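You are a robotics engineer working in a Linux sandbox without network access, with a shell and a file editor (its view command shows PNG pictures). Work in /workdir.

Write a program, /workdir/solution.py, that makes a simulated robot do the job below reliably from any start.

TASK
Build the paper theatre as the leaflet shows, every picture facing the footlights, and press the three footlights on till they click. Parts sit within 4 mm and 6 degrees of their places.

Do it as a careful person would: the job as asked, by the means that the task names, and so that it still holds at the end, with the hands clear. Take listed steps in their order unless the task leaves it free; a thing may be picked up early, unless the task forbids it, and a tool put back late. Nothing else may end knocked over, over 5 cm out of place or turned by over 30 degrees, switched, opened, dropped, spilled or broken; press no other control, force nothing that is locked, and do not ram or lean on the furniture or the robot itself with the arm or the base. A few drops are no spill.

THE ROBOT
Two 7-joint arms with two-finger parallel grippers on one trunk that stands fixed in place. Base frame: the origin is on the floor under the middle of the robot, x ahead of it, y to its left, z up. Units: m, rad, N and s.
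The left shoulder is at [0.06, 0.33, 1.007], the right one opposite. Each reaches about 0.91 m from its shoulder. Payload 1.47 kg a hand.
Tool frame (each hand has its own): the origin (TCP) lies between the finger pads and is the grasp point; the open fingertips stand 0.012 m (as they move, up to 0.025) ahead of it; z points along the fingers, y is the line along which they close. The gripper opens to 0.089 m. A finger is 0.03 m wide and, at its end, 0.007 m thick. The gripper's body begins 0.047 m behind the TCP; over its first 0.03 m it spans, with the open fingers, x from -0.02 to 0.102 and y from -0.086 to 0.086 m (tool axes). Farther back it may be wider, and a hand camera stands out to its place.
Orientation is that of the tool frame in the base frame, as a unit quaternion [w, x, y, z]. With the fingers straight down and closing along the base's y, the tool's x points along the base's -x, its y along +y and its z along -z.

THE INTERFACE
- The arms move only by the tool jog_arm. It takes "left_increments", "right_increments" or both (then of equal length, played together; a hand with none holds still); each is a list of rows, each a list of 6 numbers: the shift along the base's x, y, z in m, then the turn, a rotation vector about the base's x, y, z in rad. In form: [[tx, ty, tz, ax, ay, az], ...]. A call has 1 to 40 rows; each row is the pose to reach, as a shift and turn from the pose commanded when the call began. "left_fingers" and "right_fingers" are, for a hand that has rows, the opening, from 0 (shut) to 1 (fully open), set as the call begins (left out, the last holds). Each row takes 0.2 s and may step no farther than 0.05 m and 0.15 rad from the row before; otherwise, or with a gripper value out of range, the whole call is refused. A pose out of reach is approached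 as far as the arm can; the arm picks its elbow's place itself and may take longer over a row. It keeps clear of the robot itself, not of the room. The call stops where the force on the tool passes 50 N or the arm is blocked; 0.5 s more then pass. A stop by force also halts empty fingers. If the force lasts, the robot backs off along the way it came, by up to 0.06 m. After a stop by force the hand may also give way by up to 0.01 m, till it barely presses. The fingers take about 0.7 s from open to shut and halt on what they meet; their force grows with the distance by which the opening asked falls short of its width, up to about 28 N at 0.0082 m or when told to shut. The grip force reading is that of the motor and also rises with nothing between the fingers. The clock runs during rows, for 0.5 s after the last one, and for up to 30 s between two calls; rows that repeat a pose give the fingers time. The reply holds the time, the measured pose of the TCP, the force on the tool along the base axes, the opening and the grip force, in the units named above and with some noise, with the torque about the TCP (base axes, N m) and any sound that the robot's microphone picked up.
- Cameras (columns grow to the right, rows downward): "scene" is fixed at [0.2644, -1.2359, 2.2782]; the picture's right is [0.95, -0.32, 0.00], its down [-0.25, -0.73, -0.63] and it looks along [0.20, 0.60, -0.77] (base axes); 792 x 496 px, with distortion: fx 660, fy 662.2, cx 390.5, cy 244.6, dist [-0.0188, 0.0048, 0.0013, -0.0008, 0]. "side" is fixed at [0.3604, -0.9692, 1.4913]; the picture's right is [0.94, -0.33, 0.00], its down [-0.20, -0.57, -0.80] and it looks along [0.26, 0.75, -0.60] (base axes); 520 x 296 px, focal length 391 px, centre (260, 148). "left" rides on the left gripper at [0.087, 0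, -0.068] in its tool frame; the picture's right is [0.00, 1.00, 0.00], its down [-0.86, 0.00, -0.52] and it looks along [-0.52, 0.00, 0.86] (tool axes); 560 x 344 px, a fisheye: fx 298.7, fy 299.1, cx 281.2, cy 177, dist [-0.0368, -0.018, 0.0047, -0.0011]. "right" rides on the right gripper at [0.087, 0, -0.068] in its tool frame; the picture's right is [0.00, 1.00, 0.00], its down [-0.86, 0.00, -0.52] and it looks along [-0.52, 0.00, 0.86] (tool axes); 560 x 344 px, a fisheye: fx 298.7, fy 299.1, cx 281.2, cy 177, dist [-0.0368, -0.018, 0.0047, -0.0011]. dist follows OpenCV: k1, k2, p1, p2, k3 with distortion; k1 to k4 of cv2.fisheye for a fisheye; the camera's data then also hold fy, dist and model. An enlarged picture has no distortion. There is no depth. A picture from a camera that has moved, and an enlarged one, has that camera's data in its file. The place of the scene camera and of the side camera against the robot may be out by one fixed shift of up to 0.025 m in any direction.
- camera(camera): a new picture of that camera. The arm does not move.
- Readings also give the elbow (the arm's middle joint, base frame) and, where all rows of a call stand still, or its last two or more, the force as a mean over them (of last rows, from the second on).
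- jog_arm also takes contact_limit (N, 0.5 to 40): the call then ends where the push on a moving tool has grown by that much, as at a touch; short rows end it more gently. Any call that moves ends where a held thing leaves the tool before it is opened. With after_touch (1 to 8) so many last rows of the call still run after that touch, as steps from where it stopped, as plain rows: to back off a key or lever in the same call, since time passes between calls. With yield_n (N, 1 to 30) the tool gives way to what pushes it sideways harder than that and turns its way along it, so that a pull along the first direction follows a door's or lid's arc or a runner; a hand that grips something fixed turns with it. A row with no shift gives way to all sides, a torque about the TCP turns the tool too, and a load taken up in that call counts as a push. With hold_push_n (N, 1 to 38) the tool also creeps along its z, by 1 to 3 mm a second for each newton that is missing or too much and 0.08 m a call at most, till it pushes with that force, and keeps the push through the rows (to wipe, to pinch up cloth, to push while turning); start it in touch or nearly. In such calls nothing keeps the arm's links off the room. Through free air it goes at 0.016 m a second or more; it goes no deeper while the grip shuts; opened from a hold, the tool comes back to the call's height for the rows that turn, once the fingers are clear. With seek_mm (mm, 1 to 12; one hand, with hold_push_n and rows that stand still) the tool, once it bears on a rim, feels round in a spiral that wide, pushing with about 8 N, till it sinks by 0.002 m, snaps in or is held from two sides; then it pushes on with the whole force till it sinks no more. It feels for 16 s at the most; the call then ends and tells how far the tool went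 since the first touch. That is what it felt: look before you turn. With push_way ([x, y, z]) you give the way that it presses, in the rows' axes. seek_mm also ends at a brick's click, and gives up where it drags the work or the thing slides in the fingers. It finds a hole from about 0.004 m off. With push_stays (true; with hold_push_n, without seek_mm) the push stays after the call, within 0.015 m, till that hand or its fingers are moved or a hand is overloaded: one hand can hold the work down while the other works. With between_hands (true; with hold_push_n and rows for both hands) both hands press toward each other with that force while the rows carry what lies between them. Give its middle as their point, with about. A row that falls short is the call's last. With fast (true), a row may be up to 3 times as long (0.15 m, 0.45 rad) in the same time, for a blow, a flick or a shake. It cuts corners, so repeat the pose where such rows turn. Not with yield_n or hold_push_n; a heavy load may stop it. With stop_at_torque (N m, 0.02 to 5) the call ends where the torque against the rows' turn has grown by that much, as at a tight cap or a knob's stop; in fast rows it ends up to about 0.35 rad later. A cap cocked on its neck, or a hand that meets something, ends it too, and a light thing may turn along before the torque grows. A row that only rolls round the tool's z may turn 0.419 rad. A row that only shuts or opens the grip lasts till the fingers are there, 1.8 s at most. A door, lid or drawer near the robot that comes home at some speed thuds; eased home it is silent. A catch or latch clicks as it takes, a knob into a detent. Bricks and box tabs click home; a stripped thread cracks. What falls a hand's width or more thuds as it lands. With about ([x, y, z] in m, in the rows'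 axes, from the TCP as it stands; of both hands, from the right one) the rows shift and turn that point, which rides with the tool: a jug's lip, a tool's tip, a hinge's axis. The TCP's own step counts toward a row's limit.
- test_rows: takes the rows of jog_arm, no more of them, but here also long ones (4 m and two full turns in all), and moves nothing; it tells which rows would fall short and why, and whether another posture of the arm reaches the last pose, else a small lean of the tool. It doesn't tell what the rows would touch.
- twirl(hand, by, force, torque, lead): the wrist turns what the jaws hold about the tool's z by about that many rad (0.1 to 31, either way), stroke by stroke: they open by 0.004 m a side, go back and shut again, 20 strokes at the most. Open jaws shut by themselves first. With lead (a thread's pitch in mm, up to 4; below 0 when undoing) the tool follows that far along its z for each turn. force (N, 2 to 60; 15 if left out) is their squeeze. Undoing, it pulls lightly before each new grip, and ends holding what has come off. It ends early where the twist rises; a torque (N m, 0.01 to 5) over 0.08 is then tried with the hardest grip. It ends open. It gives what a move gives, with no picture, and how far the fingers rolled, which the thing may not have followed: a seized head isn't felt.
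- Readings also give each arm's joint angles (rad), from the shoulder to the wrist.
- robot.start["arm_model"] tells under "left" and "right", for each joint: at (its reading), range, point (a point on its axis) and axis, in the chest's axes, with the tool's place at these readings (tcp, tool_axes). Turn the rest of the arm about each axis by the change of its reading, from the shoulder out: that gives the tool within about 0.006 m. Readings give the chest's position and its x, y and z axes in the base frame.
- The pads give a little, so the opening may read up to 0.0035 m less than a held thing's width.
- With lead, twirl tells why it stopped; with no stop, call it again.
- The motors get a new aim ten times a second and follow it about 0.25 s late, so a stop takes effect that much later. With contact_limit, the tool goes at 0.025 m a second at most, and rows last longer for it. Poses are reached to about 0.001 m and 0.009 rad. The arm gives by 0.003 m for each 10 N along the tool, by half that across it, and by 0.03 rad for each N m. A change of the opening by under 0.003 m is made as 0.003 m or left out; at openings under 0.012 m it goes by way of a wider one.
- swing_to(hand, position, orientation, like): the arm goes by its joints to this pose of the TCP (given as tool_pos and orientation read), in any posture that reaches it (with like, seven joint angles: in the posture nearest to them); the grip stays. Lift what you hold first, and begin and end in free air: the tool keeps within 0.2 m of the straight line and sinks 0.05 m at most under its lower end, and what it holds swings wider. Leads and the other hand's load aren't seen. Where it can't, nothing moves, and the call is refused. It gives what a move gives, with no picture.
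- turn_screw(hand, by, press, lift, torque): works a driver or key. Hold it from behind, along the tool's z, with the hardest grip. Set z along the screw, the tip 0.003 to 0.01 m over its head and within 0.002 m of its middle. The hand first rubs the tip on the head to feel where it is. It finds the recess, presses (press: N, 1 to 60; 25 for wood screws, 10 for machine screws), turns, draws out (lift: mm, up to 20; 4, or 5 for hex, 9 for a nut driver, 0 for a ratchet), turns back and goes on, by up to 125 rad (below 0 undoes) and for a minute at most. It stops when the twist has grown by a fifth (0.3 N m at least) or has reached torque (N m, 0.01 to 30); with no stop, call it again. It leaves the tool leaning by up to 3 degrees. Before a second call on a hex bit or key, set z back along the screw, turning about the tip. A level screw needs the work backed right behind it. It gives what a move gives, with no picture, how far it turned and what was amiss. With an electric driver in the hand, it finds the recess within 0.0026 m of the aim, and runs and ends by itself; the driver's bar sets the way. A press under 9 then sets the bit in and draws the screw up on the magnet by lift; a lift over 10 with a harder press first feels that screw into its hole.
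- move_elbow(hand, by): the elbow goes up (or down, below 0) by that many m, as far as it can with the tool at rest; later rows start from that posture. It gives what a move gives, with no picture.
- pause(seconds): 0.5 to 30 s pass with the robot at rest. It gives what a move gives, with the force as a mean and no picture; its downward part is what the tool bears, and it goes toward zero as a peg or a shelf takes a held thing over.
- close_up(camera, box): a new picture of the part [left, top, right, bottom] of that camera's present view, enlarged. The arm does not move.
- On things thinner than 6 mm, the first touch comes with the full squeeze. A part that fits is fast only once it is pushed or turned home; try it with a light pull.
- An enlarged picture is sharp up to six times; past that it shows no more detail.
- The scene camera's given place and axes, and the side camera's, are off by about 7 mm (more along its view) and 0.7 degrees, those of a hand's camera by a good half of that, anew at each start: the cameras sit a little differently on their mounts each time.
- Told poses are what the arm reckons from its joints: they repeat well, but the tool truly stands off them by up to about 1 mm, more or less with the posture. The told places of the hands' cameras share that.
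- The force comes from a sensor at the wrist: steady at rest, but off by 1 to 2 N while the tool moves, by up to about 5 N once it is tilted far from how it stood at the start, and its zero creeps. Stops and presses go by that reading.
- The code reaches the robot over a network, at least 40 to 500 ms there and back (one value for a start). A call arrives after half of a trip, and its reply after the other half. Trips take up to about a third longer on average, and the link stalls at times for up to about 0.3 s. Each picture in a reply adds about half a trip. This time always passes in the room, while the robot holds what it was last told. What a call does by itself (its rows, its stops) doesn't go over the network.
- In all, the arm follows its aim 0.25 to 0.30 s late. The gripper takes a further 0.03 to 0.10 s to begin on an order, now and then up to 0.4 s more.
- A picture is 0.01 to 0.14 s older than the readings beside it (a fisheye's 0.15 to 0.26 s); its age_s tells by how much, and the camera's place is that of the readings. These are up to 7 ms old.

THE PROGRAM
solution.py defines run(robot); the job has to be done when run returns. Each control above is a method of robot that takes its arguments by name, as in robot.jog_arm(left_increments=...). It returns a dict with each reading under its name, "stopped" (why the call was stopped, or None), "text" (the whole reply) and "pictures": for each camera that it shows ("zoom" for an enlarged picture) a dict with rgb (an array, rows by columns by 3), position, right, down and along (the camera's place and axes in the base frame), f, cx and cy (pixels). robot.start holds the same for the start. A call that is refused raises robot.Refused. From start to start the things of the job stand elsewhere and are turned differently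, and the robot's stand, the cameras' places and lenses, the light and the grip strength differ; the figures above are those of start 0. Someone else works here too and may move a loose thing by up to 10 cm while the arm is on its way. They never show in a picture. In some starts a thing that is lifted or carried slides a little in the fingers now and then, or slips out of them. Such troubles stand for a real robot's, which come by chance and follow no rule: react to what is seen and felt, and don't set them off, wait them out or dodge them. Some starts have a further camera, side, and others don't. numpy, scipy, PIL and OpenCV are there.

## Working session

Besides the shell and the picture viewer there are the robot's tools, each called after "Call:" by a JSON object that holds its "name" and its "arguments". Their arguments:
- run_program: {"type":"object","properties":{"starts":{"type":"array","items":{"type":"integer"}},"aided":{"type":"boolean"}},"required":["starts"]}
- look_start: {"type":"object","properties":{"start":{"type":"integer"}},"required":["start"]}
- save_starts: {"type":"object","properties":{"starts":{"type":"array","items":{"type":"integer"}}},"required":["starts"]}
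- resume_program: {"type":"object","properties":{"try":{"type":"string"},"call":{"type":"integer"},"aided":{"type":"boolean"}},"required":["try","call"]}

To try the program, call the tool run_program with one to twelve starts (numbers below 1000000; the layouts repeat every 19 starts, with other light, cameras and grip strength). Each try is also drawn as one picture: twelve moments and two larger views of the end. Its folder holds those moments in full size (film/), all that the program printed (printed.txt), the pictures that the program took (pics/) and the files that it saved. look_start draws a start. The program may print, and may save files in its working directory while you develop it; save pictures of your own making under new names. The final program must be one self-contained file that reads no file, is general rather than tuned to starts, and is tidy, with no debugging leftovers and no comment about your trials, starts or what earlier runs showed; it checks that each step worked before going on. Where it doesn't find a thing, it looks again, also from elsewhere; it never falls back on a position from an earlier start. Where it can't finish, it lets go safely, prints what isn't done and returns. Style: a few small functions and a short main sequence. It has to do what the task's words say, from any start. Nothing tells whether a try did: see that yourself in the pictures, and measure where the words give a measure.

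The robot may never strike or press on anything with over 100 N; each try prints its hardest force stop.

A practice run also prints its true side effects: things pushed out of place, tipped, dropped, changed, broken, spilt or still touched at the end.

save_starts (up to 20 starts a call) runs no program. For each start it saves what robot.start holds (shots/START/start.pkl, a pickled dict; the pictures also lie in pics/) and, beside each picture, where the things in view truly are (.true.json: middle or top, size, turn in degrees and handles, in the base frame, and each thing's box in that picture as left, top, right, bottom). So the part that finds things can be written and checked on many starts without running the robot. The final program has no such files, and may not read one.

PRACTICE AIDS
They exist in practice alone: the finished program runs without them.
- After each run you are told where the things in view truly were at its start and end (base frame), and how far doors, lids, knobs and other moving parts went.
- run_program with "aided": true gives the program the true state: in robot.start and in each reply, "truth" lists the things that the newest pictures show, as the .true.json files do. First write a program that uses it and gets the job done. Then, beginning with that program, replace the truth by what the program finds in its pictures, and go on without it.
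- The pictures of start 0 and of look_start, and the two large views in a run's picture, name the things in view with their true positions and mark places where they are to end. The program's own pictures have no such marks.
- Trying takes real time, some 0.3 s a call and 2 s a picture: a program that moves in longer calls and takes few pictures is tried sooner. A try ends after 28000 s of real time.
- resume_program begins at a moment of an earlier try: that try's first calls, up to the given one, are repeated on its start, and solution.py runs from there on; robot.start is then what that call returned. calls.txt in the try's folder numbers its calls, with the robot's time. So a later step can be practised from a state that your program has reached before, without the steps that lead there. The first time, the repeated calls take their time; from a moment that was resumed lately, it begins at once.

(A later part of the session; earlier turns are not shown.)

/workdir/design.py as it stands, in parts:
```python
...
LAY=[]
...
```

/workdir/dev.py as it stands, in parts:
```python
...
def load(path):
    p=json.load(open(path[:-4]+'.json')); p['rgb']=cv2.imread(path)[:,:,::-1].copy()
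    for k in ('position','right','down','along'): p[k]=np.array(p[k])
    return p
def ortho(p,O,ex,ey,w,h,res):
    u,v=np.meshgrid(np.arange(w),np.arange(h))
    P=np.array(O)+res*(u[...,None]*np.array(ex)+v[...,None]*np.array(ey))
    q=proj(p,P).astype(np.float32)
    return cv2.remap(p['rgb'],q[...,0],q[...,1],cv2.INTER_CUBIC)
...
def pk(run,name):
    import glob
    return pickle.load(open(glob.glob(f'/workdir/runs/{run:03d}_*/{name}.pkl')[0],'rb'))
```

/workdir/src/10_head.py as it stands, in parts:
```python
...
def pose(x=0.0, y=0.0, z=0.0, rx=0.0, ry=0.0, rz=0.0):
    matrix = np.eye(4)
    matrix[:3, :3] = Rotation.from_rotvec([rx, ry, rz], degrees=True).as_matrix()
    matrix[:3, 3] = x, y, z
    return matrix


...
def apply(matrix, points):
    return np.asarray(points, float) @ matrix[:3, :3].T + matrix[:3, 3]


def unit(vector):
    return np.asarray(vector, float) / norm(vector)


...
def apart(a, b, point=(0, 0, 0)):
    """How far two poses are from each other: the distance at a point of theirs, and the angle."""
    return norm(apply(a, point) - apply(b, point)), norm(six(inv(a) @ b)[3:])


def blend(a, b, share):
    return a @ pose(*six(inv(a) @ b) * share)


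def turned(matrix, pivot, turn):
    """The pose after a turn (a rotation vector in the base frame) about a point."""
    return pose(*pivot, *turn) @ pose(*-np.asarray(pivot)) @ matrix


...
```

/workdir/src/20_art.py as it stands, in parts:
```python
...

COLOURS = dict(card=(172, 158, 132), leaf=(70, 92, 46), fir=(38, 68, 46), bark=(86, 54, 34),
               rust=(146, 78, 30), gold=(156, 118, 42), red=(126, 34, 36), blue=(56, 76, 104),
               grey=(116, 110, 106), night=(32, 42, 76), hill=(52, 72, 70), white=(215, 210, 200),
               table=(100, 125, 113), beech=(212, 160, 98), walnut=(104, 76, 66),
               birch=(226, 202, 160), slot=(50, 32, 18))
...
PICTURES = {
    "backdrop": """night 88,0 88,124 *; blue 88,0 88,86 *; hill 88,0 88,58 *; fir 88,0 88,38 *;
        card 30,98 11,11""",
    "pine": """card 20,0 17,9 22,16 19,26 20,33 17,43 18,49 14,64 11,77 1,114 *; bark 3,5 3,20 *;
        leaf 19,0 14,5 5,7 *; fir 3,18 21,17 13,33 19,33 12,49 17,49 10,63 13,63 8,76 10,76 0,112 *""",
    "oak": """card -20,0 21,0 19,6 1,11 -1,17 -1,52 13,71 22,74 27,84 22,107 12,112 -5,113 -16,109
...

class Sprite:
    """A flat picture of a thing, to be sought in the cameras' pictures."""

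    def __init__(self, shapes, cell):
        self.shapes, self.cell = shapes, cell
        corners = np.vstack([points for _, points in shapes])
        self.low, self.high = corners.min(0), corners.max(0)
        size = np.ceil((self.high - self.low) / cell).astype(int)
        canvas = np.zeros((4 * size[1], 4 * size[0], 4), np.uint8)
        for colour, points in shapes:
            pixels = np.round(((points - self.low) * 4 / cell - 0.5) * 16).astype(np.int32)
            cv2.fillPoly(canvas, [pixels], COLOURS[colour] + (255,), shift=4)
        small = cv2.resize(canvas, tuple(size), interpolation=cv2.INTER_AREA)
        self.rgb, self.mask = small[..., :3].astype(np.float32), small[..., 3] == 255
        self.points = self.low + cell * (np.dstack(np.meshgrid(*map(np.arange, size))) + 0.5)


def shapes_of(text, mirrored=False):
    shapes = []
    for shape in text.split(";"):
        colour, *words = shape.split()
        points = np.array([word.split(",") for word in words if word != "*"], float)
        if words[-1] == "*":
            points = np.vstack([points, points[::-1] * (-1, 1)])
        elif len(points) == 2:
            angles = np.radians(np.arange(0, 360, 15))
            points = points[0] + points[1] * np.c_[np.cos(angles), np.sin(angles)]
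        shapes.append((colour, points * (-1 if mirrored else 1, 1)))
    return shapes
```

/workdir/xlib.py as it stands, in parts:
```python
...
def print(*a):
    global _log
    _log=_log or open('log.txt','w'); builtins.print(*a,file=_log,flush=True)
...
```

View /workdir/v/a.png

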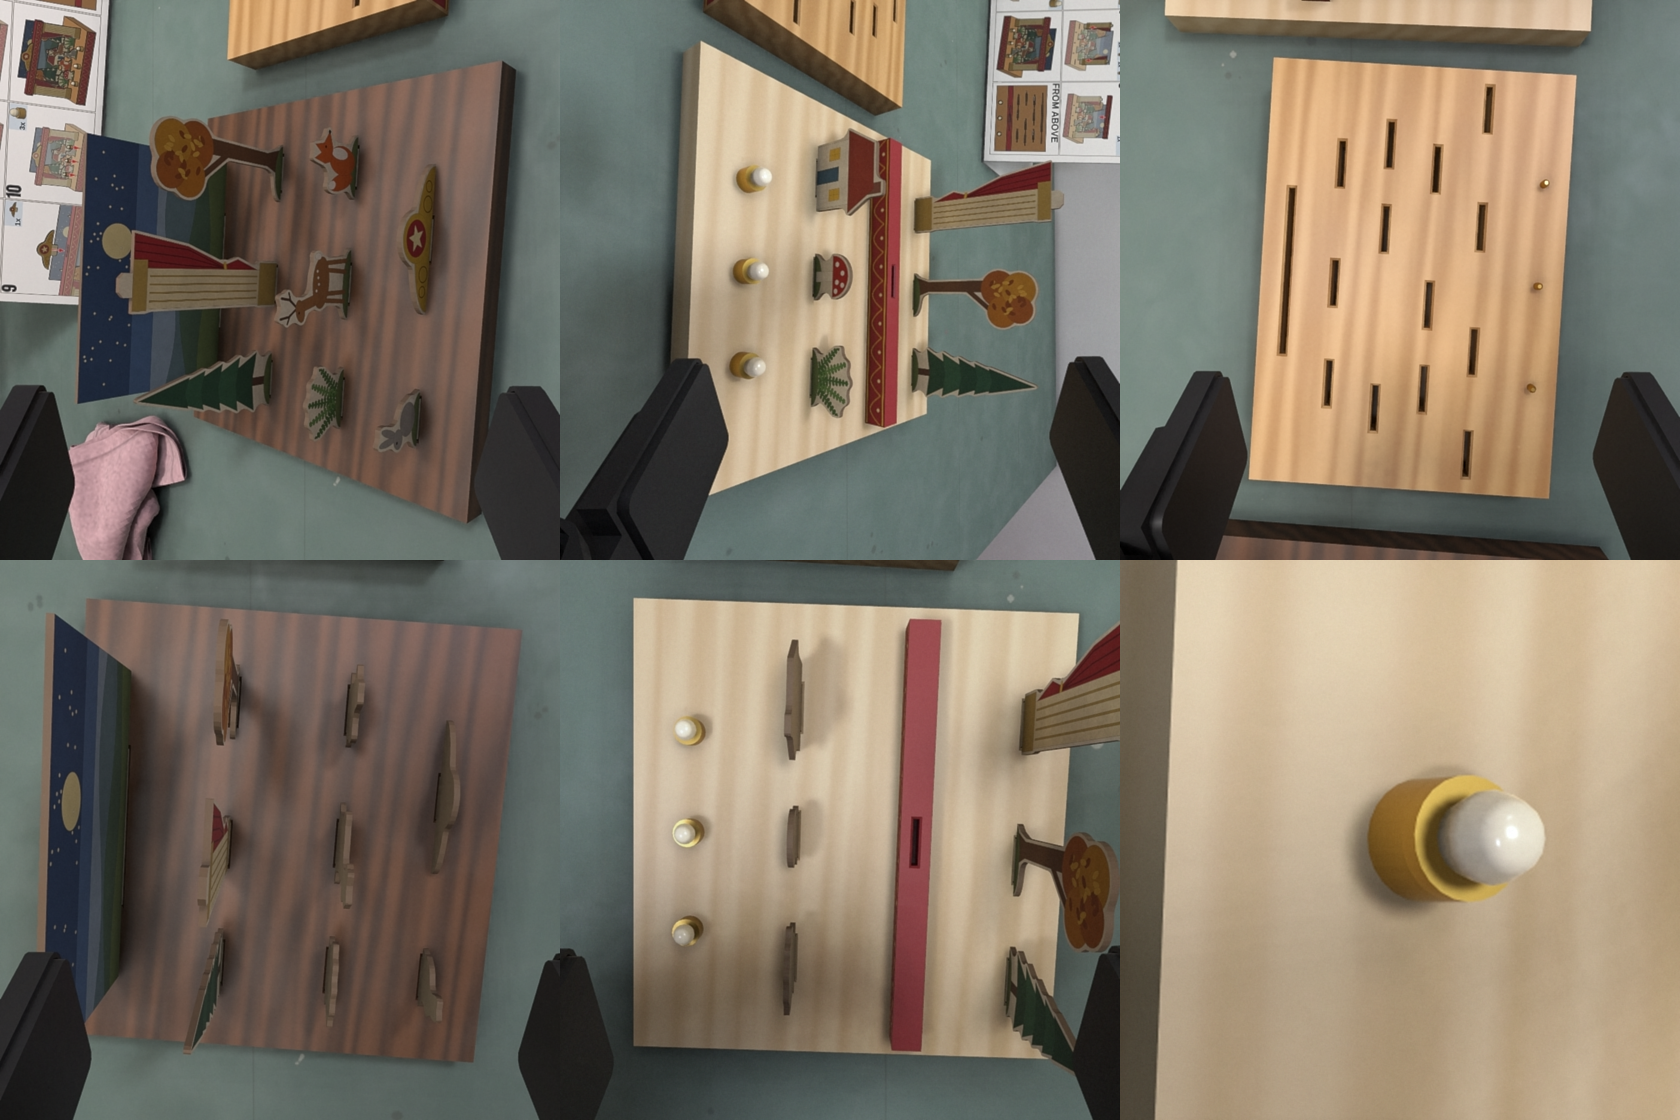

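```bash
cd /workdir && cat > /tmp/a.py <<'E'
from dev import *
exec(open('src/10_head.py').read())
for n in ('rackL','c1','c9','lamp0','st1'):
    p=pk(8,n); print(n,p['rgb'].shape,p['f'],p['cx'],p['cy'],p.get('age_s'),np.round([(0-p['cx'])/p['f'],(560-p['cx'])/p['f'],(0-p['cy'])/p['f'],(560-p['cy'])/p['f']],3))
import subprocess;print(subprocess.getoutput("grep close_up runs/008*/calls.txt | head -8"))
w=pk(8,'L');print({k:w[k] for k in('f','cx','cy','dist')})
for s in range(0,19,3):
    st=pickle.load(open(f'shots/{s}/start.pkl','rb'))
    for h in ('left',):
        q=st[h+'_orientation'];T=pose(*1000*np.array(st[h+'_tool_pos']),*Rotation.from_quat(q[1:]+q[:1]).as_rotvec(degrees=True))
        p=st['pictures'][h];print(s,np.round(apply(inv(T),1000*np.array(p['position'])),1),np.round(T[:3,:3].T@p['along'],3),p['f'],p['cx'],p['cy'],p['rgb'].shape)
print(open('runs/008_start11/log.txt').read()[-1500:])
E
python3 -c "exec(open('/tmp/a.py').read())"; python3 -c "
import pickle;print(pickle.load(open('/workdir/cal11.pkl','rb')).__repr__()[:1500])"
```

```text
rackL (560, 560, 3) 569.5 251.9 282.4 0.222 [-0.442  0.541 -0.496  0.487]
c1 (560, 560, 3) 886.8 455.6 297.7 0.219 [-0.514  0.118 -0.336  0.296]
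c9 (560, 560, 3) 2089.1 633.0 -210.3 0.209 [-0.303 -0.035  0.101  0.369]
lamp0 (560, 560, 3) 2089.1 1024.6 333.4 0.194 [-0.49  -0.222 -0.16   0.108]
st1 (560, 560, 3) 492.6 280.3 282.3 0.241 [-0.569  0.568 -0.573  0.564]
7 8.9 s close_up
14 16.4 s close_up
21 24.0 s close_up
29 35.1 s close_up
30 35.2 s close_up
31 35.4 s close_up
32 35.5 s close_up
33 35.6 s close_up
{'f': 298.7, 'cx': 281.2, 'cy': 177.0, 'dist': array([-0.0368, -0.018 ,  0.0047, -0.0011])}
0 [ 86.5   0.3 -68.1] [-0.517 -0.     0.856] 298.7 281.2 177.0 (344, 560, 3)
3 [ 86.8   0.7 -68.1] [-0.517 -0.     0.856] 298.7 281.2 177.0 (344, 560, 3)
6 [ 86.3   0.3 -68. ] [-0.517 -0.001  0.856] 298.7 281.2 177.0 (344, 560, 3)
9 [ 87.2   0.5 -68. ] [-0.518 -0.001  0.855] 298.7 281.2 177.0 (344, 560, 3)
12 [ 86.1   0.3 -68.3] [-0.517 -0.001  0.856] 298.7 281.2 177.0 (344, 560, 3)
15 [ 86.   -0.1 -68. ] [-0.518 -0.002  0.856] 298.7 281.2 177.0 (344, 560, 3)
18 [ 86.2  -0.1 -68.1] [-0.517  0.     0.856] 298.7 281.2 177.0 (344, 560, 3)
1, 0.9813] [0.085, -0.557, 0.701, -0.436]
    34.9 [0.4581, 0.2711, 0.9813] [0.085, -0.557, 0.701, -0.436]
left t 38.7 [0.42 0.3  1.05] err [-0.5 -0.1  0.3] [-0.  -0.2  0.2] F [-0.2, -0.1, 0.0] [0.01, -0.01, 0.01] w 0.0887 0.1 q [0.302, -0.412, -0.178, 2.197, -0.073, 1.349, -1.414] None
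right t 41.7 [ 0.4766 -0.3556  0.9201] err [ 0.  -0.7  0.2] [-0.1  0.   0.2] F [0.0, 0.0, -0.1] [-0.03, 0.07, 0.07] w 0.0887 0.0 q [0.953, -1.037, -1.555, 2.836, -0.548, 0.058, -2.058] None
    42.8 [0.4766, -0.3564, 0.9203] [0.134, 0.523, 0.696, 0.474]
    43.8 [0.4766, -0.3564, 0.9203] [0.134, 0.523, 0.696, 0.474]
right t 47.5 [ 0.63   -0.3298  0.9997] err [ 0.8 -0.  -0.3] [ 0.2  0.  -0. ] F [-0.1, -0.3, -0.1] [0.02, -0.04, 0.01] w 0.0887 0.0 q [2.105, -0.705, -1.909, 1.518, -0.229, 1.311, -1.431] None
    48.6 [0.6306, -0.33, 0.9993] [-0.154, 0.69, 0.69, 0.154]
    49.7 [0.6306, -0.33, 0.9993] [-0.154, 0.69, 0.69, 0.154]
right t 52.2 [ 0.42 -0.4   1.05] err [-0.2 -0.2  0.3] [-0.2 -0.  -0.2] F [-0.1, -0.4, 0.3] [0.07, -0.02, -0.02] w 0.0887 0.1 q [0.89, -0.63, -0.815, 2.155, -0.447, 1.461, -1.337] None
left t 54.4 [0.63   0.2458 0.9997] err [ 0.2 -0.7 -0.3] [-0.1 -0.1 -0.1] F [-0.1, 0.0, 0.6] [0.02, -0.02, 0.01] w 0.0887 0.1 q [0.218, 0.347, -0.288, 1.559, 0.552, 1.314, -1.787] None
    55.5 [0.63, 0.2454, 0.9992] [0.152, 0.691, -0.69, 0.153]
    56.5 [0.63, 0.2454, 0.9992] [0.152, 0.691, -0.69, 0.153]
['stopped', 'text', '0.44 times; it has an f, cx and cy of its own', 'truth', 'pictures']

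({'left': array([[ 9.99964647e-01,  9.25126383e-04, -8.35756946e-03,
        -4.08656135e+00],
       [-8.87664659e-04,  9.99989548e-01,  4.48496856e-03,
        -2.82523338e-01],
       [ 8.36163127e-03, -4.47739128e-03,  9.99955017e-01,
        -7.54370505e+00],
       [ 0.00000000e+00,  0.00000000e+00,  0.00000000e+00,
         1.00000000e+00]]), 'right': array([[ 9.99996040e-01, -1.38772097e-03,  2.44831173e-03,
         6.40000000e-01],
       [ 1.40477946e-03,  9.99974656e-01, -6.97954523e-03,
         2.99000000e+00],
       [-2.43856402e-03,  6.98295693e-03,  9.99972645e-01,
         5.00000000e-01],
       [ 0.00000000e+00,  0.00000000e+00,  0.00000000e+00,
         1.00000000e+00]])}, {'left': array([[-7.16482818e-02,  9.97429959e-01,  0.00000000e+00,
         5.08489772e+02],
       [-9.97429959e-01, -7.16482818e-02,  0.00000000e+00,
         2.41270353e+02],
       [ 0.00000000e+00,  0.00000000e+00,  1.00000000e+00,
         7.58000000e+02],
       [ 0.00000000e+00,  0.00000000e+00,  0.00000000e+00,
         1.00000000e+00]]), 'right': array([[-3.23461914e-02,  9.99476725e-01,  0.00000000e+00,
         6.35143192e+02],
       [-9.99476725e-01, -3.23461914e-02,  0.00000000e+00,
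        -3.15226851e+02],
       [ 0.00000000e+00,  0.00000000e+00,  1.00000000e+00,
         7.58000000e+02],
       [ 0.00000000e+00,  0.00000000e+00,  0.00000000e+00,
         1.00000000e+00]])})
```

```bash
cd /workdir && cat > /tmp/b.py <<'E'
from dev import *
from design import LAY
ims=[]
for s in range(19):
    st=pickle.load(open(f'shots/{s}/start.pkl','rb'))
    th=json.load(open(f'shots/{s}/pics/000_scene.true.json'))['things'][0]
    out=[]
    for h in ('left','right'):
        p=st['pictures'][h]; y=np.clip(p['position'][1],-0.5,0.4)
        im=ortho(p,[0.3,y-0.15,0.74],[1,0,0],[0,1,0],400,300,0.001).astype(float)
        g=((im[...,1]>im[...,0]*1.08)&(im[...,1]>50)).mean(0)
        out.append(300+int(np.argmax(g>0.3)))
    l=LAY[s]; yw=lambda m:round(np.degrees(np.arctan2(m[1,0],m[0,0])))
    print(s,'edge',out,'L',np.round(l['L'][:2,3]),yw(l['L']),'R',np.round(l['R'][:2,3]),yw(l['R']),'S',th['centre'][:2],th['yaw'],'hands',np.round(st['left_tool_pos'],2),np.round(st['right_tool_pos'],2))
E
python3 -c "exec(open('/tmp/b.py').read())"
```

```text
0 edge [504, 508] L [686. 134.] -90 R [ 679. -433.] -80 S [0.693, -0.146] 90.0 hands [0.44 0.14 1.06] [ 0.3  -0.65  1.07]
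1 edge [509, 503] L [675. 135.] -90 R [ 686. -401.] -83 S [0.665, -0.128] 88.0 hands [0.44 0.16 1.06] [ 0.48 -0.34  0.99]
2 edge [450, 445] L [625.  85.] -90 R [ 632. -489.] -91 S [0.643, -0.194] -13.0 hands [0.39 0.07 1.09] [ 0.44 -0.37  1.09]
3 edge [505, 504] L [675. 135.] -90 R [ 682. -430.] -85 S [0.662, -0.15] -85.0 hands [0.39 0.55 1.07] [ 0.39 -0.25  1.1 ]
4 edge [505, 510] L [675.  85.] -90 R [ 687. -478.] -87 S [0.71, -0.186] -85.0 hands [0.45 0.11 0.99] [ 0.28 -0.66  1.09]
5 edge [499, 501] L [675. 185.] -90 R [ 678. -365.] -90 S [0.652, -0.066] -6.0 hands [0.43 0.18 1.  ] [ 0.41 -0.21  1.08]
6 edge [300, 506] L [679. 278.] -89 R [ 684. -277.] -94 S [0.68, 0.003] 164.0 hands [0.34 0.62 1.09] [ 0.45 -0.12  1.05]
7 edge [505, 497] L [694. 237.] -88 R [ 675. -293.] -88 S [0.66, -0.004] -173.0 hands [0.35 0.61 1.01] [ 0.45 -0.67  1.04]
8 edge [406, 405] L [575. 185.] -90 R [ 578. -365.] -90 S [0.551, -0.098] -93.0 hands [0.44 0.14 1.  ] [ 0.45 -0.28  1.02]
9 edge [497, 500] L [680. 230.] -93 R [ 678. -329.] -80 S [0.672, -0.048] -86.0 hands [0.45 0.21 1.06] [ 0.44 -0.16  1.02]
10 edge [453, 460] L [625.  85.] -90 R [ 636. -481.] -99 S [0.62, -0.203] -3.0 hands [0.46 0.04 1.02] [ 0.42 -0.39  1.05]
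11 edge [453, 453] L [633. 232.] -94 R [ 635. -315.] -92 S [0.619, -0.046] -94.0 hands [0.44 0.15 0.99] [ 0.44 -0.15  1.02]
12 edge [300, 618] L [675. 185.] -90 R [ 680. -352.] -90 S [0.656, -0.086] 164.0 hands [0.44 0.14 1.06] [ 0.33 -0.62  1.03]
13 edge [300, 300] L [625.  85.] -90 R [ 633. -476.] -86 S [0.603, -0.222] 9.0 hands [0.39 0.03 1.1 ] [ 0.46 -0.38  1.06]
14 edge [447, 450] L [625. 185.] -90 R [ 641. -376.] -91 S [0.619, -0.091] -97.0 hands [0.43 0.16 1.03] [ 0.45 -0.23  1.09]
15 edge [504, 508] L [686. 181.] -89 R [ 678. -365.] -90 S [0.701, -0.103] -89.0 hands [0.47 0.65 1.01] [ 0.39 -0.24  1.1 ]
16 edge [455, 453] L [625. 235.] -90 R [ 637. -342.] -88 S [0.635, -0.036] 15.0 hands [0.37 0.12 1.08] [ 0.4  -0.23  1.07]
17 edge [402, 429] L [595. 175.] -90 R [ 585. -390.] -93 S [0.58, -0.097] -96.0 hands [0.37 0.14 1.09] [ 0.54 -0.28  0.99]
18 edge [502, 508] L [675. 135.] -90 R [ 681. -409.] -83 S [0.651, -0.131] -93.0 hands [0.44 0.14 1.01] [ 0.44 -0.24  1.1 ]
```

```bash
cd /workdir && python3 - <<'E'
s=open('src/20_art.py').read()
s=s.replace('''"""night 88,0 88,124 *; blue 88,0 88,86 *; hill 88,0 88,58 *; fir 88,0 88,38 *;
        card 30,98 11,11"""''','''"""night 88,0 88,124 *; blue 88,0 88,84 *; hill 88,0 88,50 *; fir 88,0 88,33 *;
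        card 19.5,98 12,12"""''')
s=s[:s.index('class Sprite:')]
s+='''class Sprite:
    """A flat picture of a thing, to be sought in the cameras' pictures."""

    def __init__(self, shapes, cell, plane):
        self.cell, self.plane = cell, plane
        corners = np.vstack([points for _, points in shapes])
        self.low, self.high = corners.min(0), corners.max(0)
        self.size = np.ceil((self.high - self.low) / cell).astype(int)
        canvas = np.zeros((*4 * self.size[::-1], 4), np.uint8)
        for colour, points in shapes:
            pixels = np.round(((points - self.low) * 4 / cell - 0.5) * 16).astype(np.int32)
            cv2.fillPoly(canvas, [pixels], COLOURS[colour] + (255,), shift=4)
        small = cv2.resize(canvas, tuple(self.size), interpolation=cv2.INTER_AREA)
        self.rgb, self.mask = small[..., :3].astype(np.float32), small[..., 3] == 255

    def grid(self, margin=0):
        """The middles of the cells in the thing's frame, with so many more cells all round."""
        x, y = np.meshgrid(*[np.arange(-margin, n + margin) + 0.5 for n in self.size])
        return apply(self.plane, self.cell * np.dstack([x, y, 0 * x]) + (*self.low, 0))


def shapes_of(text, mirrored=False):
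    shapes = []
    for shape in text.split(";"):
        colour, *words = shape.split()
        points = np.array([word.split(",") for word in words if word != "*"], float)
        if words[-1] == "*":
            points = np.vstack([points, points[::-1] * (-1, 1)])
        elif len(points) == 2:
            angles = np.radians(np.arange(0, 360, 15))
            points = points[0] + points[1] * np.c_[np.cos(angles), np.sin(angles)]
        shapes.append((colour, points * (-1 if mirrored else 1, 1)))
    return shapes


def rectangle(x, y, width, depth):
    return (x, y) + np.array([(-1, -1), (1, -1), (1, 1), (-1, 1)]) * (width / 2, depth / 2)


def edges_of(corners, z):
    """Points along a level outline, each followed by the direction to the left of the outline."""
    rows = []
    for a, b in zip(corners, np.roll(corners, -1, 0)):
        count = int(norm(b - a) / 4) + 1
        x, y = unit(b - a)
        rows += [(*a + (b - a) * (i + 0.5) / count, z, -y, x, 0) for i in range(count)]
    return np.array(rows)


class Board:
    """A block with slots; its frame lies in the middle of its top."""

    def __init__(self, name, colour, size, slots, tint=(1, -0.5, 0)):
        self.name, self.size, self.slots = name, np.array(size), slots
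        self.tint = np.array(tint)  # the mix of red, green and blue in which its top stands out
        self.corners = np.c_[rectangle(0, 0, *size), np.zeros(4)]
        self.filled = {}  # slot -> card
        self.place = None
        shapes = [("table", rectangle(0, 0, *self.size + 30)), (colour, rectangle(0, 0, *size))]
        self.sprite = Sprite(shapes + [("slot", hole) for hole in self.holes()], 3, pose())

    def holes(self):
        return [rectangle(*slot, 90.8 if slot in LONG_SLOTS else 24.8, 3.4)
                for slot in self.slots if slot not in self.filled]

    def edges(self):
        holes = [edges_of(hole[::-1], -1.2) for hole in self.holes()]
        return np.vstack([edges_of(self.corners[:, :2], 0), *holes])


class Card:
    """A cut-out; its frame lies where its tab begins."""

    def __init__(self, name, hand, slot, fingertip, lean, pitch=1.0):
        self.name, self.hand, self.slot, self.pitch = name, hand, slot, pitch
        tab = 45 if slot in LONG_SLOTS else 12
        text = f"card {tab - 2},-{TAB} {tab},-12 {tab},0 *;" + PICTURES[name.split()[-1]]
        self.sprite = Sprite(shapes_of(text, name.startswith("right")), 0.5, pose(y=-1.5, rx=90))
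        self.height = self.sprite.high[1]
        self.grip = pose(fingertip[0], 0, fingertip[1], ry=lean) @ from_above(hand)


def from_above(hand):
    """The tool with its shut fingertips at the origin, closing along y, its camera inward."""
    return pose(z=FINGERTIP) @ (pose(rx=180) if hand == "left" else pose(ry=180))


def unpack():
    """The stage, each hand's rack, and the cards in the leaflet's order."""
    stage = Board("stage", "beech", (230, 164), [
        (0, 68), (-60, 42), (-5, 42), (60, 42), (-72, 16), (26, 16), (72, 16), (-60, -10),
        (-14, -10), (60, -10), (-94, -36), (-38, -36), (30, -36), (94, -36)])
    racks = {
        "left": Board("dark rack", "walnut", (250, 240), [
            (0, 95), (-75, 35), (-5, 35), (75, 35), (-75, -30), (0, -30), (75, -30), (-75, -85),
            (30, -85)]),
        "right": Board("pale rack", "birch", (250, 240), [
            (-65, 92.5), (10, 92.5), (80, 92.5), (-70, -32.5), (0, -32.5), (70, -32.5)])}
    # Each grip leans so that the hand passes the card's neighbours in the rack and on the stage.
    cards = [Card("backdrop", "left", (0, 68), (0, 108), -40, pitch=0),
             Card("cottage", "right", (-5, 42), (8, 47), 0, pitch=11),
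             Card("left pine", "left", (-60, 42), (0, 90), -20, pitch=0),
             Card("right pine", "right", (60, 42), (0, 90), -15, pitch=0),
             Card("deer", "left", (26, 16), (-10, 50), -20),
             Card("right oak", "left", (72, 16), (0, 98), -42),
             Card("left oak", "right", (-72, 16), (0, 96), 0),
             Card("fox", "left", (-14, -10), (4, 29), -10),
             Card("left fern", "left", (-60, -10), (-8, 22), -47),
             Card("right fern", "right", (60, -10), (8, 22), 45),
             Card("toadstool", "right", (-38, -36), (0, 20), 15),
             Card("hare", "left", (30, -36), (-1, 26), -22),
             Card("left pillar", "left", (-94, -36), (3, 108), -20, pitch=0),
             Card("right pillar", "right", (94, -36), (-3, 108), 0, pitch=0),
             Card("crest", "left", (0, 0), (0, 17), -30, pitch=0)]
    return stage, racks, cards


'''
s=s.replace("COLOURS = dict(","TAB = 14  # depth of a card's tab\nLONG_SLOTS = [(0, 68), (0, 95)]  # the backdrop's, in the stage and in the rack\nPINS = [(-55, -68), (0, -68), (55, -68)]\nFINGERTIP = 24.6  # how far the shut fingers reach beyond the tool's origin\n\nCOLOURS = dict(")
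open('src/20_art.py','w').write(s)
E
cat > src/30_see.py <<'E'
# ------------------------------------------------------------------------------------------ seeing

class View:
    """A picture and the pose of the camera that took it."""

    def __init__(self, picture, camera):
        self.picture, self.camera = picture, camera
        self.rgb = cv2.GaussianBlur(picture["rgb"].astype(np.float32), (0, 0), 0.7)

    def pixels(self, points):
        lens = self.picture
        local = apply(inv(self.camera), points)
        across, depth = local[..., :2], local[..., 2:]
        scale = 1 / np.maximum(depth, 1)
        if lens.get("model") == "fisheye":
            radius = norm(across, axis=-1, keepdims=True) + 1e-9
            angle = np.arctan2(radius, depth)
            scale = angle * np.polyval([*lens["dist"][::-1], 1], angle ** 2) / radius
        focal = lens["f"], lens.get("fy", lens["f"])
        return across * scale * focal + (lens["cx"] - 0.5, lens["cy"] - 0.5)

    def colours(self, points):
        """The colours seen at a grid of points; NaN where they lie outside the picture."""
        pixels = self.pixels(points).astype(np.float32)
        return cv2.remap(self.rgb, pixels, None, cv2.INTER_LINEAR, borderValue=(np.nan,) * 3)


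def match(view, sprite, places, span, mask=True):
    """The best score and place of a sprite, shifted in its plane by up to span from the places."""
    margin = int(span / sprite.cell)
    grid, mask = sprite.grid(margin), (sprite.mask & mask).astype(np.uint8)
    best = -1.0, places[0]
    for place in places:
        seen = view.colours(apply(place, grid))
        seen[np.isnan(seen).any(2)] = COLOURS["table"]
        scores = cv2.matchTemplate(seen, sprite.rgb, cv2.TM_CCOEFF_NORMED, mask=mask)
        _, score, _, at = cv2.minMaxLoc(np.where(np.abs(scores) < 1, scores, 0))
        if score > best[0]:
            shift = sprite.plane[:3, :2] @ (np.subtract(at, margin) * sprite.cell)
            best = score, place @ pose(*shift)
    return best


def edge_hits(view, board, place, reach):
    """The board's edge points that show within reach of this place: the points, their pixels, and
    the factors that turn a miss in pixels into mm across the edge."""
    edges = board.edges()
    points, inward = edges[:, :3], edges[:, 3:]
    along = np.cross(inward, (0, 0, 1))
    offsets = np.arange(-reach - 0.6, reach + 0.61, 0.15)
    lines = points[:, None] + offsets[:, None] * inward[:, None]
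    seen = np.mean([view.colours(apply(place, lines + k * along[:, None])) for k in (-1, 0, 1)], 0)
    shade = seen @ board.tint
    rise = np.nan_to_num(shade[:, 8:] - shade[:, :-8])
    peak, rows = rise[:, 1:-1].argmax(1) + 1, np.arange(len(edges))
    before, top, after = (rise[rows, peak + k] for k in (-1, 0, 1))
    sharp = (top > before) & (top > after) & (top > 2 + 0.08 * np.abs(shade[rows, peak + 8]))
    offset = offsets[peak + 4] + 0.075 * (before - after) / np.minimum(before - 2 * top + after, -1e-6)
    found = (points + offset[:, None] * inward)[sharp]
    pixels = view.pixels(apply(place, found))
    normal = (view.pixels(apply(place, found + along[sharp])) - pixels)[:, ::-1] * (1, -1)
    per_mm = ((view.pixels(apply(place, found + inward[sharp])) - pixels) * normal).sum(1)
    return edges[sharp], pixels, normal / per_mm[:, None]


def misses(view, place, hits):
    edges, pixels, factors = hits
    return ((view.pixels(apply(place, edges[:, :3])) - pixels) * factors).sum(1)


def fit(view, board, place, free=(0, 1, 5)):
    """The board's place refined on its edges, or None if they are not near there. free names those
    of the six numbers of a pose that may change."""
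    basis = np.eye(6)[list(free)]
    for reach in (8, 4, 2, 1):
        hits = edge_hits(view, board, place, reach)
        if len(hits[0]) < 25:
            return None
        step = least_squares(lambda x: misses(view, place @ pose(*x @ basis), hits),
                             np.zeros(len(free)), loss="cauchy", f_scale=reach / 6)
        place = place @ pose(*step.x @ basis)
    edges = hits[0][np.abs(step.fun) < 0.5]
    outline = edges[edges[:, 2] == 0]
    enough = np.abs(outline[:, 3:5]).sum(0) >= board.size[::-1] / 20
    return place if enough.all() else None


def search(view, board, height):
    """The place at which a wide picture shows the board best, anywhere on the table."""
    places = [pose(650, view.camera[1, 3], height, rz=turn) for turn in range(-180, 0, 6)]
    _, place = match(view, board.sprite, places, 420)
    turns = [turn + flip for turn in range(-5, 6) for flip in (0, 90, 180, 270)]
    return match(view, board.sprite, [place @ pose(rz=turn) for turn in turns], 12)


E
cat > src/40_hand.py <<'E'
# ------------------------------------------------------------------------------------------ moving

REACH = 636  # the most that an arm is stretched, from shoulder to wrist
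CAMERA = pose(87, 0, -68, ry=-31.15) @ pose(rz=90)  # a hand's camera in its tool frame, as told


class Trouble(Exception):
    """A step that did not work."""


class Hand:
    def __init__(self, robot, name):
        self.robot, self.name, self.side = robot, name, 1 if name == "left" else -1
        self.shoulder = 1000 * np.add(robot.start["arm_model"][name]["point"][0],
                                      robot.start["chest position"])
        self.mount = pose()  # the camera's true pose against its told one
        self.read(robot.start)

    def read(self, reply):
        w, *xyz = reply[f"{self.name}_orientation"]
        turn = Rotation.from_quat([*xyz, w]).as_rotvec(degrees=True)
        self.tool = pose(*np.multiply(reply[f"{self.name}_tool_pos"], 1000), *turn)
        self.gap = 1000 * reply[f"{self.name}_grip_width"]
        self.reply = reply

    def excess(self, tool):
        """By how much a pose of the tool lies out of reach."""
        x, y, z = apply(inv(tool), self.shoulder)
        return np.hypot(np.hypot(x, y) - 76, z + 247) - REACH

    def within_reach(self, place, grip):
        """The tool's pose for a held thing's place, leaning to the shoulder as far as it has to."""
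        tool, pivot = place @ grip, place[:3, 3]
        axis = unit(np.cross(apply(tool, (0, 0, -247)) - pivot, self.shoulder - pivot))
        for _ in range(12):
            if self.excess(tool) > 0.1:
                tool = turned(tool, pivot, axis * min(self.excess(tool) / 7, 6))
        return tool

    def steps(self, a, b, grip, step):
        start, end = self.within_reach(a, grip), self.within_reach(b, grip)
        distance, angle = apart(start, end)
        if distance <= step and angle <= min(step / 2, 7):
            return [end]
        middle = blend(a, b, 0.5)
        return self.steps(a, middle, grip, step) + self.steps(middle, b, grip, step)

    def play(self, tools, gap=None, **options):
        """Run through poses of the tool, one a row; False if the arm was stopped on the way."""
        if gap is not None:
            options[f"{self.name}_fingers"] = gap / 89
        for first in range(0, len(tools), 40):
            rows = [[*(tool - self.tool)[:3, 3] / 1000, *np.radians(six(tool @ inv(self.tool))[3:])]
                    for tool in tools[first:first + 40]]
            options[f"{self.name}_increments"] = np.round(rows, 6).tolist()
            self.read(self.robot.jog_arm(**options))
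            if self.reply["stopped"]:
                return False
        return True

    def move(self, places, grip, step=42, **options):
        """Take a frame through the places in straight lines; grip is the tool's pose in it."""
        tools = []
        for a, b in zip([self.tool @ inv(grip), *places], places):
            tools += self.steps(a, b, grip, step)
            tools.append(tools[-1])
        return self.play(tools, **options)

    def settle(self, place, grip):
        for _ in range(4):
            self.move([place], grip, step=10)
            distance, angle = apart(self.tool @ inv(grip), self.within_reach(place, grip) @ inv(grip))
            if distance < 0.3 and angle < 0.2:
                return

    def fingers(self, gap):
        self.play([self.tool] * 2, gap)

    def camera(self):
        return self.tool @ CAMERA @ self.mount

    def aim(self, point, distance, heading, slant, **options):
        """Point the camera at a point. It looks toward heading, counted outward from straight
        ahead, and by slant off straight down."""
        place = pose(*point, rz=self.side * heading) @ pose(ry=180 - slant) @ pose(rz=90)
        self.move([place], pose(z=-distance) @ inv(CAMERA), **options)

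    def look(self, points=None):
        """A new view from this hand's camera, enlarged on the points if any are given."""
        if points is None:
            picture = self.robot.camera(camera=self.name)["pictures"][self.name]
        else:
            wide = self.robot.start["pictures"][self.name]
            pixels, size = View(wide, self.camera()).pixels(points), np.array(wide["rgb"].shape[1::-1])
            low = np.clip(pixels.min(0) - 12, 0, size - 40)
            high = np.clip(pixels.max(0) + 12, low + 40, size)
            part = [int(value) for value in (*low, *high)]
            picture = self.robot.close_up(camera=self.name, box=part)["pictures"]["zoom"]
        told = self.tool @ CAMERA
        axes = np.c_[picture["right"], picture["down"], picture["along"]]
        told[:3, :3] = Rotation.from_matrix(axes).as_matrix()
        return View(picture, told @ self.mount)


E
cat > src/90_debug.py <<'E'


# ---- development hooks
import pickle as _pk, builtins as _b, time as _t, inspect as _in, traceback as _tb
_f = open('log.txt', 'w'); _n = [0]; _calls = [0]; _truth = [None]
def log(*a): _b.print(*a, file=_f, flush=True)
def print(*a): log('PRINT', *a); _b.print(*a)
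def r6(m): return None if m is None else np.round(six(m), 2).tolist()
def _who(): return '/'.join(f.function for f in _in.stack(0)[2:8] if f.function not in ('move', 'play', '_play', 'run', '_run', '<listcomp>', '<lambda>', '<module>', 'main'))
_play0 = Hand.play
def _play(s, tools, gap=None, **o):
    ok = _play0(s, tools, gap, **o); r = s.reply; h = s.name
    e = np.r_[(s.tool - tools[-1])[:3, 3], six(s.tool @ inv(tools[-1]))[3:]]
    extra = {k: v for k, v in r.items() if not k.startswith(('left_', 'right_', 'chest')) and k not in ('text', 'clock', 'stopped', 'pictures', 'truth')}
    log(f"  #{_calls[0]} t{r['clock']} {h[0]} {_who()} n{len(tools)} at", np.round(s.tool[:3, 3], 1).tolist(), 'e', np.round(e, 1).tolist(), 'F', r[h + '_wrist_force'], 'gap', round(s.gap, 1), r[h + '_gripper_force'], 'q', np.round(r[h + '_joint angles'], 1).tolist(), r['stopped'] or '', extra or '')
    if r['stopped'] or norm(e[:3]) > 3 or 'sound' in r['text'].lower() or 'click' in r['text'].lower():
        log('     TEXT', ' | '.join(l for l in r['text'].split('\n') if l and not l.startswith(('left_', 'right_', 'chest', 'clock', 'truth')))[:500])
    return ok
Hand.play = _play
_look0 = Hand.look
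def _look(s, points=None):
    v = _look0(s, points); _n[0] += 1; v.id = _n[0]
    p = dict(v.picture); p['rgb'] = cv2.imencode('.png', p['rgb'])[1]
    _pk.dump(dict(picture=p, camera=v.camera, hand=s.name, tool=s.tool, mount=s.mount, who=_who(), truth=_truth[0]), open(f'v{v.id}.pkl', 'wb'))
    log(f'  #{_calls[0]} view {v.id} {s.name[0]} {_who()}', v.rgb.shape[:2])
    return v
Hand.look = _look
_fit0 = fit
def fit(view, board, place, *a, **k):
    out = _fit0(view, board, place, *a, **k)
    log(f'   fit v{getattr(view, "id", 0)} {board.name}', 'from', r6(place), 'moved', None if out is None else r6(inv(place) @ out), 'filled', len(board.filled))
    return out
_match0 = match
def match(view, sprite, places, span, *a, **k):
    out = _match0(view, sprite, places, span, *a, **k)
    if 'sort' not in _who(): log(f'   match v{getattr(view, "id", 0)} {_who()} {out[0]:.2f}', r6(out[1]), 'off', r6(inv(places[len(places) // 2]) @ out[1]))
    return out
class _Spy:
    def __init__(s, r): s._r = r; s.start = r.start; s.Refused = r.Refused
    def __getattr__(s, n):
        def call(**k):
            _calls[0] += 1; r = getattr(s._r, n)(**k); _truth[0] = r.get('truth') or _truth[0]; return r
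        return call
_run = run
def run(robot):
    t = _t.time()
    try: _run(_Spy(robot))
    except Exception: print(_tb.format_exc())
    log('real', round(_t.time() - t), 'cpu', round(_t.process_time()))
E
cat > mk.sh <<'E'
#!/bin/bash
# mk.sh [job file] : development build; "mk.sh final" leaves out the hooks
cd /workdir
if [ "$1" = final ]; then cat src/[1-8]0_*.py > solution.py
else cat src/[1-8]0_*.py $1 src/90_debug.py > solution.py; fi
python3 -m py_compile solution.py && wc -l solution.py
E
chmod +x mk.sh
cat > src/50_job.py <<'E'
# ----------------------------------------------------------------------------------------- the job

CLEAR = 155  # height over the stage at which things pass over all that stands


class Job:
    def __init__(self, robot):
        self.hands = {name: Hand(robot, name) for name in ("left", "right")}
        self.stage, self.racks, self.cards = unpack()


def run(robot):
    job = Job(robot)
    for hand in job.hands.values():
        tool = pose(400, -70 + 230 * hand.side, 1060, rz=25 * hand.side) @ pose(ry=175)
        x, y, z, w = Rotation.from_matrix(tool[:3, :3]).as_quat()
        r = robot.swing_to(hand=hand.name, position=(tool[:3, 3] / 1000).tolist(), orientation=[w, x, y, z],
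                           like=[0.3, -0.2, 0, 2, 0, 1.3, -2.3])
        hand.read(r)
        log(r['clock'], r[hand.name + '_joint angles'], r['stopped'], r6(inv(tool) @ hand.tool))
    for hand in job.hands.values():
        view = hand.look()
        search(view, job.racks[hand.name], 760)
        _, job.stage.place = search(view, job.stage, 770)
    for hand in job.hands.values():
        home = hand.tool
        for heading, slant in ((20, 28), (90, 0), (155, 10), (90, 25)):
            hand.aim(job.stage.place[:3, 3], 320, heading, slant)
            hand.fingers(89)
            view = hand.look(apply(job.stage.place, job.stage.corners))
            fit(view, job.stage, job.stage.place, range(6))
        hand.move([home], pose())
E
./mk.sh
```

```text
506 solution.py
```

Call:
{"name": "run_program", "arguments": {"starts": [0,7,4], "aided": true}}

```text
start 0: the program ran to its end; ended at 78 s after 30 calls; force stops 0; side effects: none; picture: runs/009_start0/film.png
truly, at the start (base frame, m): theatre stage middle [0.693, -0.146, 0.758], turned 90.0 degrees; night sky backdrop middle [0.779, 0.136, 0.814], turned -90.0 degrees; pine cut-out middle [0.72, 0.21, 0.81], turned -90.0 degrees; pine cut-out middle [0.783, -0.497, 0.81], turned -80.0 degrees; cottage cut-out middle [0.635, -0.37, 0.782], turned -80.0 degrees; left oak cut-out middle [0.774, -0.43, 0.809], turned -80.0 degrees; right oak cut-out middle [0.72, 0.063, 0.809], turned -90.0 degrees; deer cut-out middle [0.656, 0.135, 0.785], turned -90.0 degrees; fern cut-out middle [0.655, 0.21, 0.77], turned -90.0 degrees; fern cut-out middle [0.658, -0.508, 0.77], turned -80.0 degrees; fox cut-out middle [0.656, 0.06, 0.774], turned -90.0 degrees; toadstool cut-out middle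 [0.647, -0.439, 0.769], turned -80.0 degrees; hare cut-out middle [0.6, 0.209, 0.773], turned -90.0 degrees; left curtain pillar middle [0.719, 0.133, 0.819], turned -90.0 degrees; right curtain pillar middle [0.76, -0.346, 0.819], turned -80.0 degrees; star crest middle [0.601, 0.104, 0.768], turned -90.0 degrees
truly, at the end (base frame, m): theatre stage middle [0.693, -0.146, 0.758], turned 90.0 degrees; night sky backdrop middle [0.779, 0.136, 0.814], turned -90.0 degrees; pine cut-out middle [0.72, 0.21, 0.81], turned -90.0 degrees; pine cut-out middle [0.783, -0.497, 0.81], turned -80.0 degrees; cottage cut-out middle [0.635, -0.37, 0.782], turned -80.0 degrees; left oak cut-out middle [0.774, -0.43, 0.809], turned -80.0 degrees; right oak cut-out middle [0.72, 0.063, 0.809], turned -90.0 degrees; deer cut-out middle [0.656, 0.135, 0.785], turned -90.0 degrees; fern cut-out middle [0.655, 0.21, 0.77], turned -90.0 degrees; fern cut-out middle [0.658, -0.508, 0.77], turned -80.0 degrees; fox cut-out middle [0.656, 0.06, 0.774], turned -90.0 degrees; toadstool cut-out middle [0.647, -0.439, 0.769], turned -80.0 degrees; hare cut-out middle [0.6, 0.209, 0.773], turned -90.0 degrees; left curtain pillar middle [0.719, 0.133, 0.819], turned -90.0 degrees; right curtain pillar middle [0.76, -0.346, 0.819], turned -80.0 degrees; star crest middle [0.601, 0.104, 0.768], turned -90.0 degrees

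start 7: the program ran to its end; ended at 73 s after 30 calls; force stops 0; side effects: none; picture: runs/009_start7/film.png
truly, at the start (base frame, m): theatre stage middle [0.66, -0.004, 0.758], turned -173.0 degrees; night sky backdrop middle [0.787, 0.241, 0.814], turned -88.0 degrees; pine cut-out middle [0.726, 0.314, 0.81], turned -88.0 degrees; pine cut-out middle [0.771, -0.37, 0.81], turned -88.0 degrees; cottage cut-out middle [0.641, -0.224, 0.782], turned -88.0 degrees; left oak cut-out middle [0.77, -0.302, 0.809], turned -88.0 degrees; right oak cut-out middle [0.73, 0.166, 0.809], turned -88.0 degrees; deer cut-out middle [0.664, 0.237, 0.785], turned -88.0 degrees; fern cut-out middle [0.661, 0.311, 0.77], turned -88.0 degrees; fern cut-out middle [0.645, -0.364, 0.77], turned -88.0 degrees; fox cut-out middle [0.667, 0.161, 0.774], turned -88.0 degrees; toadstool cut-out middle [0.643, -0.294, 0.769], turned -88.0 degrees; hare cut-out middle [0.606, 0.309, 0.773], turned -88.0 degrees; left curtain pillar middle [0.727, 0.236, 0.819], turned -88.0 degrees; right curtain pillar middle [0.768, -0.218, 0.819], turned -88.0 degrees; star crest middle [0.61, 0.204, 0.768], turned -88.0 degrees
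truly, at the end (base frame, m): theatre stage middle [0.66, -0.004, 0.758], turned -173.0 degrees; night sky backdrop middle [0.787, 0.241, 0.814], turned -88.0 degrees; pine cut-out middle [0.726, 0.314, 0.81], turned -88.0 degrees; pine cut-out middle [0.771, -0.37, 0.81], turned -88.0 degrees; cottage cut-out middle [0.641, -0.224, 0.782], turned -88.0 degrees; left oak cut-out middle [0.77, -0.302, 0.809], turned -88.0 degrees; right oak cut-out middle [0.73, 0.166, 0.809], turned -88.0 degrees; deer cut-out middle [0.664, 0.237, 0.785], turned -88.0 degrees; fern cut-out middle [0.661, 0.311, 0.77], turned -88.0 degrees; fern cut-out middle [0.645, -0.364, 0.77], turned -88.0 degrees; fox cut-out middle [0.667, 0.161, 0.774], turned -88.0 degrees; toadstool cut-out middle [0.643, -0.294, 0.769], turned -88.0 degrees; hare cut-out middle [0.606, 0.309, 0.773], turned -88.0 degrees; left curtain pillar middle [0.727, 0.236, 0.819], turned -88.0 degrees; right curtain pillar middle [0.768, -0.218, 0.819], turned -88.0 degrees; star crest middle [0.61, 0.204, 0.768], turned -88.0 degrees

start 4: the program ran to its end; ended at 70 s after 30 calls; force stops 0; side effects: none; picture: runs/009_start4/film.png
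truly, at the start (base frame, m): theatre stage middle [0.71, -0.186, 0.758], turned -85.0 degrees; night sky backdrop middle [0.768, 0.085, 0.814], turned -90.0 degrees; pine cut-out middle [0.71, 0.16, 0.81], turned -90.0 degrees; pine cut-out middle [0.783, -0.554, 0.81], turned -87.0 degrees; cottage cut-out middle [0.651, -0.41, 0.782], turned -87.0 degrees; left oak cut-out middle [0.782, -0.486, 0.809], turned -87.0 degrees; right oak cut-out middle [0.708, 0.013, 0.809], turned -90.0 degrees; deer cut-out middle [0.645, 0.086, 0.785], turned -90.0 degrees; fern cut-out middle [0.645, 0.16, 0.77], turned -90.0 degrees; fern cut-out middle [0.658, -0.55, 0.77], turned -87.0 degrees; fox cut-out middle [0.645, 0.01, 0.774], turned -90.0 degrees; toadstool cut-out middle [0.655, -0.48, 0.769], turned -87.0 degrees; hare cut-out middle [0.59, 0.16, 0.773], turned -90.0 degrees; left curtain pillar middle [0.708, 0.083, 0.819], turned -90.0 degrees; right curtain pillar middle [0.778, -0.401, 0.819], turned -87.0 degrees; star crest middle [0.59, 0.055, 0.768], turned -90.0 degrees
truly, at the end (base frame, m): theatre stage middle [0.71, -0.186, 0.758], turned -85.0 degrees; night sky backdrop middle [0.768, 0.085, 0.814], turned -90.0 degrees; pine cut-out middle [0.71, 0.16, 0.81], turned -90.0 degrees; pine cut-out middle [0.783, -0.554, 0.81], turned -87.0 degrees; cottage cut-out middle [0.651, -0.41, 0.782], turned -87.0 degrees; left oak cut-out middle [0.782, -0.486, 0.809], turned -87.0 degrees; right oak cut-out middle [0.708, 0.013, 0.809], turned -90.0 degrees; deer cut-out middle [0.645, 0.086, 0.785], turned -90.0 degrees; fern cut-out middle [0.645, 0.16, 0.77], turned -90.0 degrees; fern cut-out middle [0.658, -0.55, 0.77], turned -87.0 degrees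; fox cut-out middle [0.645, 0.01, 0.774], turned -90.0 degrees; toadstool cut-out middle [0.655, -0.48, 0.769], turned -87.0 degrees; hare cut-out middle [0.59, 0.16, 0.773], turned -90.0 degrees; left curtain pillar middle [0.708, 0.083, 0.819], turned -90.0 degrees; right curtain pillar middle [0.778, -0.401, 0.819], turned -87.0 degrees; star crest middle [0.59, 0.055, 0.768], turned -90.0 degrees
```

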